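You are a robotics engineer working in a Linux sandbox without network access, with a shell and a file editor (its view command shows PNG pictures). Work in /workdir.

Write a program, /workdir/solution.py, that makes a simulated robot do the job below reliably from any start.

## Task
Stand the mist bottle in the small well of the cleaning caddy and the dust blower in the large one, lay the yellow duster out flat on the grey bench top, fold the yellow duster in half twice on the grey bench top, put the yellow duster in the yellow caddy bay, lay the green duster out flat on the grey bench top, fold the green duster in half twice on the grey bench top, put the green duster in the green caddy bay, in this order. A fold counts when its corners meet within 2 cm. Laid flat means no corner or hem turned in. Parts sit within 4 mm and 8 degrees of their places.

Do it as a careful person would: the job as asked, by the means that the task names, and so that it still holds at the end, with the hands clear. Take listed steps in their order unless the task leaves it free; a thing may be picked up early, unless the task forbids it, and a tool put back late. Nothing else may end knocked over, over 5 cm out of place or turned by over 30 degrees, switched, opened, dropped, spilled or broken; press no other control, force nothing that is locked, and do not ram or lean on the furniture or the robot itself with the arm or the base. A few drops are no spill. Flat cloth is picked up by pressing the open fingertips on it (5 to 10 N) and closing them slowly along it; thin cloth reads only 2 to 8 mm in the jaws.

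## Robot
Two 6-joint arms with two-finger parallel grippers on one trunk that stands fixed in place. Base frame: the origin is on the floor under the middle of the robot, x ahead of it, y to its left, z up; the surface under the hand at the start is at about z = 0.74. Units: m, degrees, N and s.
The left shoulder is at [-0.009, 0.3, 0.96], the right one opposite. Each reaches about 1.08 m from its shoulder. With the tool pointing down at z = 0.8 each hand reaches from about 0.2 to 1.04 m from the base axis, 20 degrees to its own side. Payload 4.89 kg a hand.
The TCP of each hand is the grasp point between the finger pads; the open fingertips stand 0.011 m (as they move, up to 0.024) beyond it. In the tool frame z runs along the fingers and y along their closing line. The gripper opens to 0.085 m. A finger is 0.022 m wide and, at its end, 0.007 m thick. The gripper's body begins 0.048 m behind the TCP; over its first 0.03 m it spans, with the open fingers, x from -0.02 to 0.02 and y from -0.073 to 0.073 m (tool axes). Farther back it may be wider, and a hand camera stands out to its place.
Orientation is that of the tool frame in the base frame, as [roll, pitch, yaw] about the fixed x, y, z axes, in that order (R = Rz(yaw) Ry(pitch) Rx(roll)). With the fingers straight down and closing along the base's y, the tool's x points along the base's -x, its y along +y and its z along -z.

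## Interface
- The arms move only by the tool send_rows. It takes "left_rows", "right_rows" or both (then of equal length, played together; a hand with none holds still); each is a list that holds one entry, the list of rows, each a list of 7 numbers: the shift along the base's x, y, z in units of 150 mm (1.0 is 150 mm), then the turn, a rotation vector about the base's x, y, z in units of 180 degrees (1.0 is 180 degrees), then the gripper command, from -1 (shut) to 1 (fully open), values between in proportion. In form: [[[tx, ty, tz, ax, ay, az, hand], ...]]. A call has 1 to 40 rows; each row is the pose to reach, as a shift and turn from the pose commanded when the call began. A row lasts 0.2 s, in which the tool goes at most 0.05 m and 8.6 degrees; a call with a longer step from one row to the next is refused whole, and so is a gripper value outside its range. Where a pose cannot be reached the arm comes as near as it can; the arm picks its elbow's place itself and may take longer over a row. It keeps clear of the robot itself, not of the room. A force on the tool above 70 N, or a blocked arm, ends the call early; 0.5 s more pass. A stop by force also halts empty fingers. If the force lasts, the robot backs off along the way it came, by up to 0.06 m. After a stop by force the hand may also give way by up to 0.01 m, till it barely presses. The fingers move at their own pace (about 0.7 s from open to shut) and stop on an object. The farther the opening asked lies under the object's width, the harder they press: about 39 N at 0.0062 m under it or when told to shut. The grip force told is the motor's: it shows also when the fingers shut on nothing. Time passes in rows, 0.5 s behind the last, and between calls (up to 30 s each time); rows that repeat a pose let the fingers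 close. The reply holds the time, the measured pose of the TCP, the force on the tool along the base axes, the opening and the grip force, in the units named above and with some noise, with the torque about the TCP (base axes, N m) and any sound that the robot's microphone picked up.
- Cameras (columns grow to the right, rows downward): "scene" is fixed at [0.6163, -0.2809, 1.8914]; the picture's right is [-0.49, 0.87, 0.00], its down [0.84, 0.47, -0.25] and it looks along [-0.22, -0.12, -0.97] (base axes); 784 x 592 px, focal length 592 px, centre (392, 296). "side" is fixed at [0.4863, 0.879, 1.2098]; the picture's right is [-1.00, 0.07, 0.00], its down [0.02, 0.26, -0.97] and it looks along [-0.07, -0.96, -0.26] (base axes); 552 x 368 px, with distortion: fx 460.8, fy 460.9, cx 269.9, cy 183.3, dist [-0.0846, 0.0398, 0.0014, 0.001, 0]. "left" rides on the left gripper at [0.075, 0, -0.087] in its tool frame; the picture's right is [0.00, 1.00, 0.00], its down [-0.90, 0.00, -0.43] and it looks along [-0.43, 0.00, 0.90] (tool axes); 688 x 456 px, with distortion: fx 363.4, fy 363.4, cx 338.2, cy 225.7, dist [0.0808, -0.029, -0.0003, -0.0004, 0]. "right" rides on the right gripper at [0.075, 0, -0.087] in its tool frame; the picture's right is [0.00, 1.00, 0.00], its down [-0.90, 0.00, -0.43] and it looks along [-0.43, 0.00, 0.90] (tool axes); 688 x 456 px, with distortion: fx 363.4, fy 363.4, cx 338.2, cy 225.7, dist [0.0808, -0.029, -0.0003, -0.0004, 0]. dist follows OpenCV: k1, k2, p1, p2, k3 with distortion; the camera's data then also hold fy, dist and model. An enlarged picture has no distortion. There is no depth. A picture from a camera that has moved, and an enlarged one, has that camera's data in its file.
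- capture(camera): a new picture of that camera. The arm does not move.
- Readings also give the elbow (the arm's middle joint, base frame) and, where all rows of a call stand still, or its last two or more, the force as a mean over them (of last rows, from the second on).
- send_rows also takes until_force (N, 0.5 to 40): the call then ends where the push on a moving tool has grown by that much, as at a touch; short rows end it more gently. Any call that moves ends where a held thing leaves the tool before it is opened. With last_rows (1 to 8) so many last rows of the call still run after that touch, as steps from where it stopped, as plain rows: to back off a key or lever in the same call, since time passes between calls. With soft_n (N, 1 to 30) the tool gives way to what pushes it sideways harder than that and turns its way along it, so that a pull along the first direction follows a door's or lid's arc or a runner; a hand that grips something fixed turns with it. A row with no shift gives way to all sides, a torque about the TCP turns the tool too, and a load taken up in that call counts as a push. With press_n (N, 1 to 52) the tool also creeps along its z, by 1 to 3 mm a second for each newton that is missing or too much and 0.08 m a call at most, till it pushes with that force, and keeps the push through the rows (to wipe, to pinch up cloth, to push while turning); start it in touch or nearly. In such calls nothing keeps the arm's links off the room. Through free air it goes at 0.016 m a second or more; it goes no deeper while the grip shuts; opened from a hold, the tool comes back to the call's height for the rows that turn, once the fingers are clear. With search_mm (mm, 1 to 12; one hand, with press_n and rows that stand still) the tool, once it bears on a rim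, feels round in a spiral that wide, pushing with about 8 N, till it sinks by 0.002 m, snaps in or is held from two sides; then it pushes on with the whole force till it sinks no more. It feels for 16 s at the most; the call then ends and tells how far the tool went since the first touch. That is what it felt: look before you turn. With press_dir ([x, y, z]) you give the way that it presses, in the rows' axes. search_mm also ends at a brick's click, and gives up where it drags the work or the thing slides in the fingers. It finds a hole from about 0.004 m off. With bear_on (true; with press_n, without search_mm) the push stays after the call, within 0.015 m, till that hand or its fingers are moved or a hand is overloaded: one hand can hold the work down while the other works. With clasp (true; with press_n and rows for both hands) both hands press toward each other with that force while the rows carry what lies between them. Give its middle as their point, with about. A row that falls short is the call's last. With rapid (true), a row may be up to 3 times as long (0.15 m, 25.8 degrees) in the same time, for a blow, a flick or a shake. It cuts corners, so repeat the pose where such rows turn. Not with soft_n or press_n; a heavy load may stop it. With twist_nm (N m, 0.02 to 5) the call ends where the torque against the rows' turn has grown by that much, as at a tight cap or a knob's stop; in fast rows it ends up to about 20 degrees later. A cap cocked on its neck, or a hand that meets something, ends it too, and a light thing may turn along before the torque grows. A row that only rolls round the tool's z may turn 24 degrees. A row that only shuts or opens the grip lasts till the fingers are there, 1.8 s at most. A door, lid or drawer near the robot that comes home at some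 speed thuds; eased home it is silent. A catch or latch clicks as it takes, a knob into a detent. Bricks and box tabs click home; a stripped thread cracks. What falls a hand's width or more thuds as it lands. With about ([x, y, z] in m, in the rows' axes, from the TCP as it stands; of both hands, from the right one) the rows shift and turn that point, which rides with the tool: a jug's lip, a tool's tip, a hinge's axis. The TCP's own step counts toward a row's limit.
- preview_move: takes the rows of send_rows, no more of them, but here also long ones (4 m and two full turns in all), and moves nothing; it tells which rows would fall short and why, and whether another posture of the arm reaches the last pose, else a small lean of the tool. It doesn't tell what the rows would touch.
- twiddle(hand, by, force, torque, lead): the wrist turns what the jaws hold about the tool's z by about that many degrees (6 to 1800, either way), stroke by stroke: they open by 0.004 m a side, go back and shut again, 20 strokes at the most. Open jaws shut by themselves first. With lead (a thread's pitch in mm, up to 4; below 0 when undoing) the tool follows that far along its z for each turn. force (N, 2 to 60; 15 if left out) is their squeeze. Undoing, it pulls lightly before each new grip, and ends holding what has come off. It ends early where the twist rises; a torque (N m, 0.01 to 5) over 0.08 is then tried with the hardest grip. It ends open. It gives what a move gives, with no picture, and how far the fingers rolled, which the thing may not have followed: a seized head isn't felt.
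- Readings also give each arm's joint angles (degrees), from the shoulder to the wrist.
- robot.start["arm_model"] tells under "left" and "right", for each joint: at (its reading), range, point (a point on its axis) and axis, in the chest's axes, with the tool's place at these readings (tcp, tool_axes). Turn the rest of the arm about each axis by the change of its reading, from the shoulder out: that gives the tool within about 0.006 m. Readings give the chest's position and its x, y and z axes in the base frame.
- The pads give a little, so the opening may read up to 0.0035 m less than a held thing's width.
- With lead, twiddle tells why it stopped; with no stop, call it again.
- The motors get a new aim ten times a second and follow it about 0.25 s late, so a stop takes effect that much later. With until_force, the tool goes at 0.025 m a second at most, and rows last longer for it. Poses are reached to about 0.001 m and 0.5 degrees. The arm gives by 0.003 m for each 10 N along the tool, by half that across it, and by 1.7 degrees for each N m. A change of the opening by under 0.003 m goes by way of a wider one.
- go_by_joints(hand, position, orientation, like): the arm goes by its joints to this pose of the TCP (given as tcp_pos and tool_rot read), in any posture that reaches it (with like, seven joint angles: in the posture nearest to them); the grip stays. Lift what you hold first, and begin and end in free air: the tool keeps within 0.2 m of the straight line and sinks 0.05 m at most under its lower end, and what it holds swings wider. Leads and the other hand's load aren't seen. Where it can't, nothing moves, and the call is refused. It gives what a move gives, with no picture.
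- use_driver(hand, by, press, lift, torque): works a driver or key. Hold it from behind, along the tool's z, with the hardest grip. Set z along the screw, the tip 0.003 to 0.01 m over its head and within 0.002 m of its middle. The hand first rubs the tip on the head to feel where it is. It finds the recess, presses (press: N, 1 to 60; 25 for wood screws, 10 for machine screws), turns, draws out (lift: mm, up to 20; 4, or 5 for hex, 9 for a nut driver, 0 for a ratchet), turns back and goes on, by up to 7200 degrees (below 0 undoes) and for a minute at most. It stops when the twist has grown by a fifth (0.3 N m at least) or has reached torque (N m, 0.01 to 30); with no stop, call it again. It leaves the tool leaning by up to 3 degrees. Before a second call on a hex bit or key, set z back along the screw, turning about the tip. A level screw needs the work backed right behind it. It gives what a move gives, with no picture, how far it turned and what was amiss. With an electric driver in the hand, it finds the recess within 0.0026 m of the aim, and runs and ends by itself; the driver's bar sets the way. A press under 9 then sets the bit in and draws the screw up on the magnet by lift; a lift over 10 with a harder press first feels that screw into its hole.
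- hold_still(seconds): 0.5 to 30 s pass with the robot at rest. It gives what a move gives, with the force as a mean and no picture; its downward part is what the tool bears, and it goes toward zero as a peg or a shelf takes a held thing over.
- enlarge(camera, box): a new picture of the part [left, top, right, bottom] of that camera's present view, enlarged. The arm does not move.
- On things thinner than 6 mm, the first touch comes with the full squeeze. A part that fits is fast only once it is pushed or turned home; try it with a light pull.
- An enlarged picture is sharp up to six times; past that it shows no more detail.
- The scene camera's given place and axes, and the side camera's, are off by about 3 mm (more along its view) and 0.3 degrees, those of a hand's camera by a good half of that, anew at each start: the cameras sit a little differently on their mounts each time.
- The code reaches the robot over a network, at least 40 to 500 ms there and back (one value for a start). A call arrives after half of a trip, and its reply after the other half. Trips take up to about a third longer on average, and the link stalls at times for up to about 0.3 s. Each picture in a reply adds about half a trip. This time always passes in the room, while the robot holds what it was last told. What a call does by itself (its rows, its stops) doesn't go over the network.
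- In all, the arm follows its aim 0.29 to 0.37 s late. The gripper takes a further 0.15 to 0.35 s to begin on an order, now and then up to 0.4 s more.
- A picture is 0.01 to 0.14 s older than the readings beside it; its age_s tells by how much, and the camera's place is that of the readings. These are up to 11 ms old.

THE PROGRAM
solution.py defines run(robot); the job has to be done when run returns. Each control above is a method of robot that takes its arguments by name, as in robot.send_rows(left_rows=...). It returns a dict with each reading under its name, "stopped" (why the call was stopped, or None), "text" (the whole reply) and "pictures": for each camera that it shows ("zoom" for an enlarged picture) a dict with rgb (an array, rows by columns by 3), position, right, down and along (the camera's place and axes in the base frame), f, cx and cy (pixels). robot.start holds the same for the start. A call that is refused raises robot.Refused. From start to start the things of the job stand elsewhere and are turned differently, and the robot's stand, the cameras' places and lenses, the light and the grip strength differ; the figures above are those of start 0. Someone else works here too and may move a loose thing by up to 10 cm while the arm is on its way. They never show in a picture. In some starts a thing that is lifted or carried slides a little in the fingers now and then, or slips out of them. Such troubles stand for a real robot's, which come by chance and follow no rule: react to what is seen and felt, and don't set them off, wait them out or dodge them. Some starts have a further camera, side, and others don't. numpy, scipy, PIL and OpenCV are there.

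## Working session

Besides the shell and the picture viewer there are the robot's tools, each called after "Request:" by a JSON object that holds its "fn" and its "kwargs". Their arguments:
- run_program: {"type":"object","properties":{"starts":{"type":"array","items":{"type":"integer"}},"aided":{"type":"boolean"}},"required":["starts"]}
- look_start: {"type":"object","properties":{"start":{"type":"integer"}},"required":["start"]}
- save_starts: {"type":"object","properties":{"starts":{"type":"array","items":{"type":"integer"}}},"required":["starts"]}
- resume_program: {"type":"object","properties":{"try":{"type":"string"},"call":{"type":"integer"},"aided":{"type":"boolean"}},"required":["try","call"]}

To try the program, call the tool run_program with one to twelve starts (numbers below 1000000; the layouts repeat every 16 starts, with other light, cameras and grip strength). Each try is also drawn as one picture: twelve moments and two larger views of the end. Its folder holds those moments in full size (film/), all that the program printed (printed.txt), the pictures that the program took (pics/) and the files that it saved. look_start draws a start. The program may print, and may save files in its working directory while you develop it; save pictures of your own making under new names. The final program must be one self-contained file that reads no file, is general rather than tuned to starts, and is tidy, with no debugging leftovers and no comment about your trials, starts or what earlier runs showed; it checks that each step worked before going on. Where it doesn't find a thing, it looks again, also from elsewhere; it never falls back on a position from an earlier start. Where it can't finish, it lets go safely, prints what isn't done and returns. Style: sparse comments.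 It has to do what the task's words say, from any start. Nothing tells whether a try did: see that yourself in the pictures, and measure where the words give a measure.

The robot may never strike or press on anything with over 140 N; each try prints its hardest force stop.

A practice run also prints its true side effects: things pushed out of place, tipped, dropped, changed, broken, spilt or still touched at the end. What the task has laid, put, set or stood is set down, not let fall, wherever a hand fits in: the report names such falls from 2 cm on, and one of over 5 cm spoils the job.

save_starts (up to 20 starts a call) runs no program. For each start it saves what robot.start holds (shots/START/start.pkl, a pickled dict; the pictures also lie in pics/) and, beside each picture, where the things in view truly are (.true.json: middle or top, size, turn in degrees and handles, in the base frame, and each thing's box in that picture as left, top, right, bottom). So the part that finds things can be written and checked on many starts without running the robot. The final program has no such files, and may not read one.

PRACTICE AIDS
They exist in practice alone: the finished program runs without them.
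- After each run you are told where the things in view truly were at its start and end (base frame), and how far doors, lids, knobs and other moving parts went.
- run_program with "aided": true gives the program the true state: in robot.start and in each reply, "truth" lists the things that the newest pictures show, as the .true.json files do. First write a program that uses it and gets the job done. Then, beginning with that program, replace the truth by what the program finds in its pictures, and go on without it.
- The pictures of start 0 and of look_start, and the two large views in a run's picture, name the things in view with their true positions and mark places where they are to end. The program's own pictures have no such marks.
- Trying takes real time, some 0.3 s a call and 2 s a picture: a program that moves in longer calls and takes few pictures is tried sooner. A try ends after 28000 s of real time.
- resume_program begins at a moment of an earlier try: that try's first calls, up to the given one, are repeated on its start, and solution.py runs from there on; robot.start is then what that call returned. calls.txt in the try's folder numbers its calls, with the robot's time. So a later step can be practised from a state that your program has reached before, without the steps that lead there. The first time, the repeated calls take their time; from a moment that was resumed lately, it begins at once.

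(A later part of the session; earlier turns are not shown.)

View /tmp/m.png

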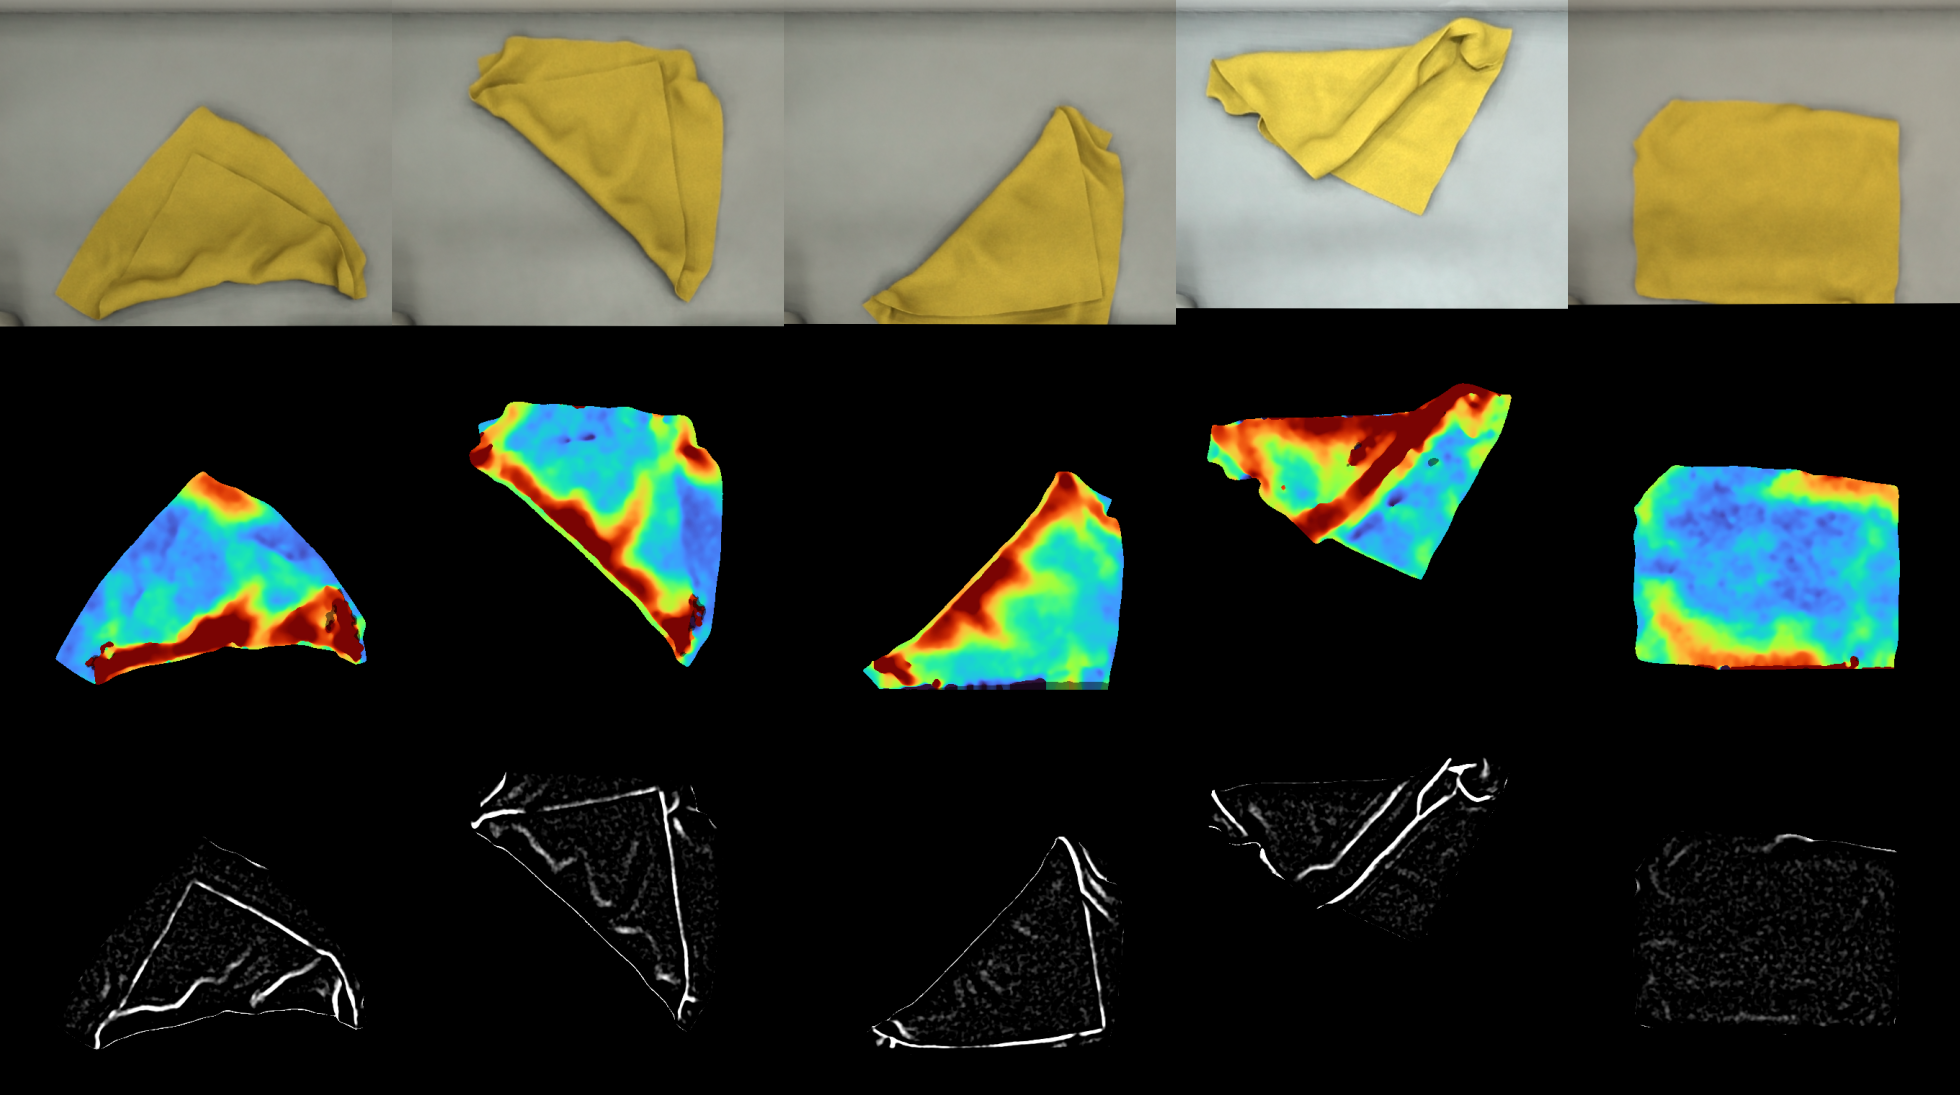

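```bash
cd /workdir; wc -l dev/*.py; cat dev/lib.py
```

```text
  281 dev/base.py
  517 dev/cloth.py
  370 dev/cloth_old.py
   46 dev/corner_t.py
   71 dev/dbg.py
   56 dev/fake.py
  390 dev/lib.py
   16 dev/mkset.py
   17 dev/montage.py
   13 dev/ol_t.py
   12 dev/plan_t.py
   17 dev/pol_t.py
   21 dev/seq.py
   12 dev/show.py
    6 dev/stereo_t.py
   14 dev/top.py
 1859 total
import numpy as np
import cv2
from scipy import ndimage
from scipy.spatial.transform import Rotation as Rot

TOP = 0.74
FELT = TOP + 0.0025
SIDE = {'left': 1.0, 'right': -1.0}
OTHER = {'left': 'right', 'right': 'left'}
UP = np.array([0.0, 0.0, 1.0])
XY = np.array([1.0, 1.0, 0.0])
SHUT = -1.0
SHOULDER = np.array([0.06, -0.42, 0.96])


def vec(*a):
    return np.array(a, float)


def at(p, z):
    return vec(p[0], p[1], z)


def norm(v):
    return float(np.linalg.norm(v))


def unit(v):
    return np.asarray(v, float) / max(norm(v), 1e-9)


def cross(a, b):
    return vec(a[1] * b[2] - a[2] * b[1], a[2] * b[0] - a[0] * b[2], a[0] * b[1] - a[1] * b[0])


def heading(d):
    return float(np.degrees(np.arctan2(d[1], d[0])))


def way(deg):
    return vec(np.cos(np.radians(deg)), np.sin(np.radians(deg)), 0)


def wrap(deg, period=360.0):
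    return (deg + period / 2) % period - period / 2


def turn(axis, deg):
    return cv2.Rodrigues(unit(axis) * np.radians(deg))[0]


def down(yaw=0.0, lean=0.0, toward=None):
    """Tool pointing down, its fingertips leaning toward a heading (by default away from its camera)."""
    R = turn(UP, yaw) @ np.diag([-1.0, 1.0, -1.0])
    return turn(way((yaw if toward is None else toward) - 90), lean) @ R


def jaw(opening):
    return float(np.clip(opening / 0.0425 - 1, -1, 1))


def tip(opening):
    """How far the fingertips stand beyond the TCP."""
    return 0.024 - 0.057 * (1 - np.sqrt(1 - (opening / 0.114 - 0.105) ** 2))


def wrist(hand, p, R):
    """The wrist's three joints from the tool back, the distance from the shoulder, and the last joint's angle."""
    m = vec(1, -SIDE[hand], 1)
    z, x = R[:, 2] * m, R[:, 0] * m
    c = (p - 0.242 * R[:, 2]) * m - SHOULDER
    pan = np.arctan2(c[1], c[0]) - np.arcsin(min(1, 0.134 / np.hypot(c[0], c[1])))
    across = vec(-np.sin(pan), np.cos(pan), 0)
    w = unit(cross(z, across))
    joints = np.array([c, c - 0.1 * w, c - 0.1 * w - 0.134 * across])
    return (joints + SHOULDER) * m, norm(joints[2]), np.degrees(np.arctan2(cross(-w, x) @ z, -w @ x))


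def stretch(hand, p, R):
    return wrist(hand, p, R)[1:]


def body(hand, p, R, opening=0.0):
    """Balls (x, y, z, radius) that stand for a gripper, its wrist and its forearm."""
    w = opening / 2
    local = [(0, s * (w + 0.004), z, 0.012) for s in (-1, 1) for z in (0.005, -0.015)]
    local += [(0, s * (0.022 + 0.6 * w), z, 0.022) for s in (-1, 1) for z in (-0.045, -0.075)]
    local += [(0, 0, z, 0.045) for z in (-0.105, -0.14, -0.18, -0.22, -0.26)] + [(0.08, 0, -0.1, 0.028)]
    local = np.array(local)
    joints, span, _ = wrist(hand, p, R)
    shoulder = SHOULDER * vec(1, -SIDE[hand], 1)
    u = unit(joints[2] - shoulder)
    bend = np.sqrt(max(0.0, 0.409 ** 2 - (span / 2) ** 2))
    chain = [*joints, (joints[2] + shoulder) / 2 + bend * unit(UP - u[2] * u)]
    links = np.vstack([np.linspace(a, b, n, endpoint=False) for a, b, n in zip(chain, chain[1:], (2, 3, 7))])
    return np.vstack([np.c_[p + local[:, :3] @ R.T, local[:, 3]], np.c_[links, np.full(len(links), 0.052)]])


def gap(a, b):
    return float((np.linalg.norm(a[:, None, :3] - b[None, :, :3], axis=2) - a[:, None, 3] - b[None, :, 3]).min())


class Box:
    """An upright block on the bench."""

    def __init__(self, middle, size, yaw, top):
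        self.middle, self.half, self.top = at(middle, 0), vec(*size) / 2, top
        self.axes = np.array([way(yaw), way(yaw + 90)])

    def gap(self, balls):
        out = np.maximum(np.abs((balls[:, :3] - self.middle) @ self.axes.T) - self.half, 0)
        return float((np.hypot(np.linalg.norm(out, axis=1), np.maximum(balls[:, 2] - self.top, 0)) - balls[:, 3]).min())


def outward(hand, p):
    return heading(p[:2] - vec(0.06, 0.42 * SIDE[hand]))


def reaching(hand, p, R, limit=0.8):
    """R, leaned away from the shoulder as far as it takes to reach p."""
    axis = way(outward(hand, p) - 90)
    for lean in range(0, 62, 2):
        S = turn(axis, lean) @ R
        if stretch(hand, p, S)[0] < limit:
            break
    return S


def touching(p, R, opening, z=FELT):
    """The TCP's place when the fingertips stand on height z round p."""
    return at(p, z + 0.011 * abs(R[2, 0])) - R[:, 2] * tip(opening)


class Picture:
    def __init__(self, data):
        self.data = data
        self.rgb = data['rgb']
        self.pos = np.array(data['position'], float)
        self.axes = np.array([data['right'], data['down'], data['along']], float)
        self.f = vec(data['f'], data.get('fy', data['f']))
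        self.centre = vec(data['cx'], data['cy'])
        self.dist = np.array(data.get('dist', np.zeros(5)), float)

    def project(self, points):
        q = (np.asarray(points) - self.pos) @ self.axes.T
        n = np.clip(q[..., :2] / np.maximum(q[..., 2:], 1e-3), -1.4, 1.4)
        if self.dist.any():
            k1, k2, p1, p2, _ = self.dist
            x, y = n[..., 0], n[..., 1]
            r2 = x * x + y * y
            k = 1 + k1 * r2 + k2 * r2 * r2
            n = np.stack([x * k + 2 * p1 * x * y + p2 * (r2 + 2 * x * x),
                          y * k + p1 * (r2 + 2 * y * y) + 2 * p2 * x * y], -1)
        return n * self.f + self.centre

    def ray(self, uv):
        uv = np.asarray(uv, float)
        K = np.array([[self.f[0], 0, self.centre[0]], [0, self.f[1], self.centre[1]], [0, 0, 1]])
        n = cv2.undistortPoints(uv.reshape(-1, 1, 2), K, self.dist).reshape(-1, 2)
        return (np.c_[n, np.ones(len(n))] @ self.axes).reshape(uv.shape[:-1] + (3,))

    def onto(self, uv, z):
        d = self.ray(uv)
        return self.pos + d * ((z - self.pos[2]) / d[..., 2])[..., None]

    def sample(self, points):
        uv = self.project(points).astype(np.float32)
        return cv2.remap(self.rgb, uv[..., 0], uv[..., 1], cv2.INTER_LINEAR)


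class Grid:
    """A level raster seen from above: rows run toward -x, columns toward -y."""

    def __init__(self, low, high, res):
        self.res, self.high = res, vec(high[0], high[1])
        self.shape = tuple(np.ceil((self.high - np.asarray(low)[:2]) / res).astype(int))

    def points(self, z):
        r, c = np.indices(self.shape, np.float32)
        return np.stack([self.high[0] - r * self.res, self.high[1] - c * self.res, np.full_like(r, z)], -1)

    def cell(self, p):
        """Column and row."""
        return ((self.high - np.asarray(p)[..., :2]) / self.res)[..., ::-1]

    def place(self, cell):
        return self.high - np.asarray(cell, float)[..., ::-1] * self.res


def blur(image, sigma):
    return cv2.GaussianBlur(image, (0, 0), sigma)


def disc(radius):
    return cv2.getStructuringElement(cv2.MORPH_ELLIPSE, (2 * int(radius) + 1,) * 2)


def largest(mask):
    n, labels, stats, _ = cv2.connectedComponentsWithStats(mask.astype(np.uint8))
    return labels == 1 + np.argmax(stats[1:, 4]) if n > 1 else mask.astype(bool)


HUES = {'yellow': (15, 34, 120), 'green': (46, 82, 70)}


def coloured(rgb, colour):
    low, high, least = HUES[colour]
    h, s, v = cv2.split(cv2.cvtColor(rgb, cv2.COLOR_RGB2HSV))
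    return (h >= low) & (h <= high) & (s > least) & (v > 20)


def grain(rgb):
    g = np.log(cv2.cvtColor(rgb, cv2.COLOR_RGB2GRAY).astype(np.float32) + 4)
    g = blur(g, 0.7) - blur(g, 2.5)
    return g / (np.sqrt(blur(g * g, 2.5)) + 0.002)


class Relief:
    """A duster's outline and heights over the bench, from two pictures taken side by side."""

    def __init__(self, a, b, grid, colour, tallest=0.07):
        self.grid = grid
        plane = grid.points(TOP)
        first, second = a.sample(plane), b.sample(plane)
        seen = cv2.morphologyEx(coloured(first, colour).astype(np.uint8), cv2.MORPH_OPEN, disc(2))
        seen = largest(cv2.morphologyEx(seen, cv2.MORPH_OPEN, disc(0.004 / grid.res)))
        seen = coloured(first, colour) & (cv2.dilate(seen.astype(np.uint8), disc(0.004 / grid.res)) > 0)
        A, B = grain(first), grain(second)
        base, above = a.pos[1] - b.pos[1], a.pos[2] - TOP
        shifts = np.arange(-3, abs(base) * tallest / (above - tallest) / grid.res + 1).astype(int)
        power = blur(A * A, 4), blur(B * B, 4)
        score = []
        for s in shifts * int(np.sign(base)):
            score.append(blur(A * np.roll(B, s, 1), 4) / np.sqrt(power[0] * np.roll(power[1], s, 1) + 1e-6))
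        score = np.array(score)
        k = np.clip(score.argmax(0), 1, len(shifts) - 2)
        lo, mid, hi = (np.take_along_axis(score, (k + i)[None], 0)[0] for i in (-1, 0, 1))
        shift = (shifts[k] + np.clip((lo - hi) / np.minimum(2 * (lo + hi - 2 * mid), -1e-6), -1, 1)) * grid.res
        height = cv2.medianBlur((above * shift / (abs(base) + shift)).astype(np.float32), 5)
        sure = seen & (mid > 0.4)
        if sure.any():
            height = height[tuple(ndimage.distance_transform_edt(~sure, return_distances=False, return_indices=True))]
            height += 0.003 - np.clip(np.percentile(height[sure], 1), -0.005, 0.003)
        self.rgb, self.mask, self.height, self.sure = first, seen, height, sure
        self.score, self.eye = mid, a.pos

    def seen(self, image, points):
        cell = self.grid.cell(points)
        return ndimage.map_coordinates(image, [cell[..., 1], cell[..., 0]], order=1, mode='nearest')

    def behind(self, points):
        """Where the cloth above these points of the bench shows in the raster."""
        shown = points
        for _ in range(3):
            height = self.seen(self.height, shown)[..., None]
            shown = points + (points - self.eye) * XY * height / (self.eye[2] - TOP - height)
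        return shown

    def at(self, points):
        return self.seen(self.height, self.behind(points))

    def covers(self, points):
        return self.seen(self.mask.astype(np.float32), self.behind(points))


class Outline:
    """A relief's rim in steps of 2 mm, anticlockwise from above, with its bends and how thick it is."""
    STEP = 0.002

    def __init__(self, relief):
        self.relief = relief
        res = relief.grid.res
        rim = max(cv2.findContours(relief.mask.astype(np.uint8), cv2.RETR_EXTERNAL, cv2.CHAIN_APPROX_NONE)[0], key=len)
        rim = ndimage.gaussian_filter1d(rim[:, 0].astype(float), 1.5, axis=0, mode='wrap')
        s = np.r_[0, np.cumsum(np.linalg.norm(np.roll(rim, -1, 0) - rim, axis=1))] * res
        t = np.arange(0, s[-1], self.STEP)
        self.cells = np.stack([np.interp(t, s, np.r_[rim[:, k], rim[0, k]]) for k in (0, 1)], 1)
        flat = np.c_[relief.grid.place(self.cells), np.full(len(t), TOP)]
        self.n = len(t)
        along = np.roll(flat, -4, 0) - np.roll(flat, 4, 0)
        self.inward = np.cross(UP, along / np.linalg.norm(along, axis=1, keepdims=True))
        depths = np.arange(0.003, 0.031, 0.002)
        self.profile = relief.seen(relief.height, flat[:, None] + self.inward[:, None] * depths[:, None])
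        edge = ndimage.median_filter(self.profile[:, 0], 7, mode='wrap')
        self.xy = (flat + (relief.eye - flat) * (edge / (relief.eye[2] - TOP))[:, None]) * XY
        self.thick = ndimage.median_filter(self.profile[:, :6].max(1), 5, mode='wrap')
        self.bend = self.turning(8)

    def turning(self, k):
        a, b = self.xy - np.roll(self.xy, k, 0), np.roll(self.xy, -k, 0) - self.xy
        return np.degrees(np.arctan2(np.cross(a, b)[:, 2], (a * b).sum(1)))

    def peaks(self, least=45):
        return np.flatnonzero((self.bend > least) & (self.bend == ndimage.maximum_filter1d(self.bend, 15, mode='wrap')))

    def part(self, i, n, sense=1):
        return (i + sense * np.arange(n)) % self.n


class Arms:
    def __init__(self, robot):
        self.robot, self.now = robot, robot.start
        self.grip = {h: SHUT if self.now[h + '_finger_force'] > 5 else jaw(self.width(h)) for h in SIDE}
        shown = robot.start['pictures']
        self.mount = {h: (Picture(shown[h]), self.pos(h), self.rot(h)) for h in SIDE if h in shown}

    def pos(self, hand):
        return np.array(self.now[hand + '_tcp_pos'])

    def rot(self, hand):
        return Rot.from_euler('xyz', self.now[hand + '_tool_rot'], degrees=True).as_matrix()

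    def width(self, hand):
        return self.now[hand + '_grip_width']

    def force(self, hand):
        return np.array(self.now.get(hand + '_mean force', self.now[hand + '_force']))

    def note(self, reply):
        if 'left_tcp_pos' in reply:
            self.now = reply
        return reply

    def play(self, poses, **options):
        """Send one row for each (place, orientation, grip) of each hand; tell why it stopped, if it did."""
        base = {h: (self.pos(h), self.rot(h)) for h in poses}
        for i in range(0, len(next(iter(poses.values()))), 40):
            rows = {}
            for h, all_poses in poses.items():
                part, (p0, R0) = all_poses[i:i + 40], base[h]
                rows[h + '_rows'] = [[[*map(float, (p - p0) / 0.15),
                                       *map(float, Rot.from_matrix(R @ R0.T).as_rotvec() / np.pi), float(g)]
                                      for p, R, g in part]]
                base[h], self.grip[h] = part[-1][:2], part[-1][2]
            stopped = self.note(self.robot.send_rows(**rows, **options))['stopped']
            if stopped:
                return stopped
        return None

    def pose(self, hand):
        return self.pos(hand), self.rot(hand), self.grip[hand]

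    def rows(self, ways, speed=0.23, start=None):
        """Row by row through each hand's waypoints (place, orientation, grip); None or no entry keeps a value."""
        now = {h: start[h] if start else self.pose(h) for h in ways}
        poses = {h: [] for h in ways}
        for k in range(max(map(len, ways.values()))):
            if not any(k < len(points) and points[k] for points in ways.values()):
                continue
            goal, spin, n = {}, {}, 1
            for h, points in ways.items():
                asked = (*points[k], None, None, None)[:3] if k < len(points) else (None,) * 3
                goal[h] = tuple(old if new is None else new for new, old in zip(asked, now[h]))
                spin[h] = Rot.from_matrix(goal[h][1] @ now[h][1].T).as_rotvec()
                n = max(n, norm(goal[h][0] - now[h][0]) / (0.2 * speed), np.degrees(norm(spin[h])) / 8)
            for h in ways:
                (p, R, g), (q, _, e) = now[h], goal[h]
                for f in np.linspace(0, 1, int(np.ceil(n)) + 1)[1:]:
                    poses[h].append((p + f * (q - p), cv2.Rodrigues(f * spin[h])[0] @ R, g + f * (e - g)))
            now = goal
        return poses

    def move(self, ways, speed=0.23, hold=0, **options):
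        return self.play({h: rows + rows[-1:] * hold for h, rows in self.rows(ways, speed).items()}, **options)

    def see(self, camera):
        picture = Picture(self.note(self.robot.capture(camera=camera))['pictures'][camera])
        if camera in SIDE:
            self.mount[camera] = picture, self.pos(camera), self.rot(camera)
        return picture

    def expect(self, hand, pose=None):
        """The hand's camera as it now stands, or would at a pose, without taking a picture."""
        if hand not in self.mount:
            self.see(hand)
        old, p, R = self.mount[hand]
        q, S = (pose or self.pose(hand))[:2]
        view = Picture(old.data)
        view.pos, view.axes = q + S @ R.T @ (old.pos - p), old.axes @ R @ S.T
        return view

    def zoom(self, hand, points):
        """An enlarged picture that holds these points."""
        view = self.expect(hand)
        size = vec(*view.rgb.shape[1::-1])
        uv = np.clip(view.project(points), 0, size)
        half = size * np.clip(max(np.ptp(uv, axis=0) / size), 1 / 6, 1) / 2
        middle = np.clip((uv.min(0) + uv.max(0)) / 2, half, size - half)
        box = [int(round(x)) for x in (*(middle - half), *(middle + half))]
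        return Picture(self.note(self.robot.enlarge(camera=hand, box=box))['pictures']['zoom'])
```

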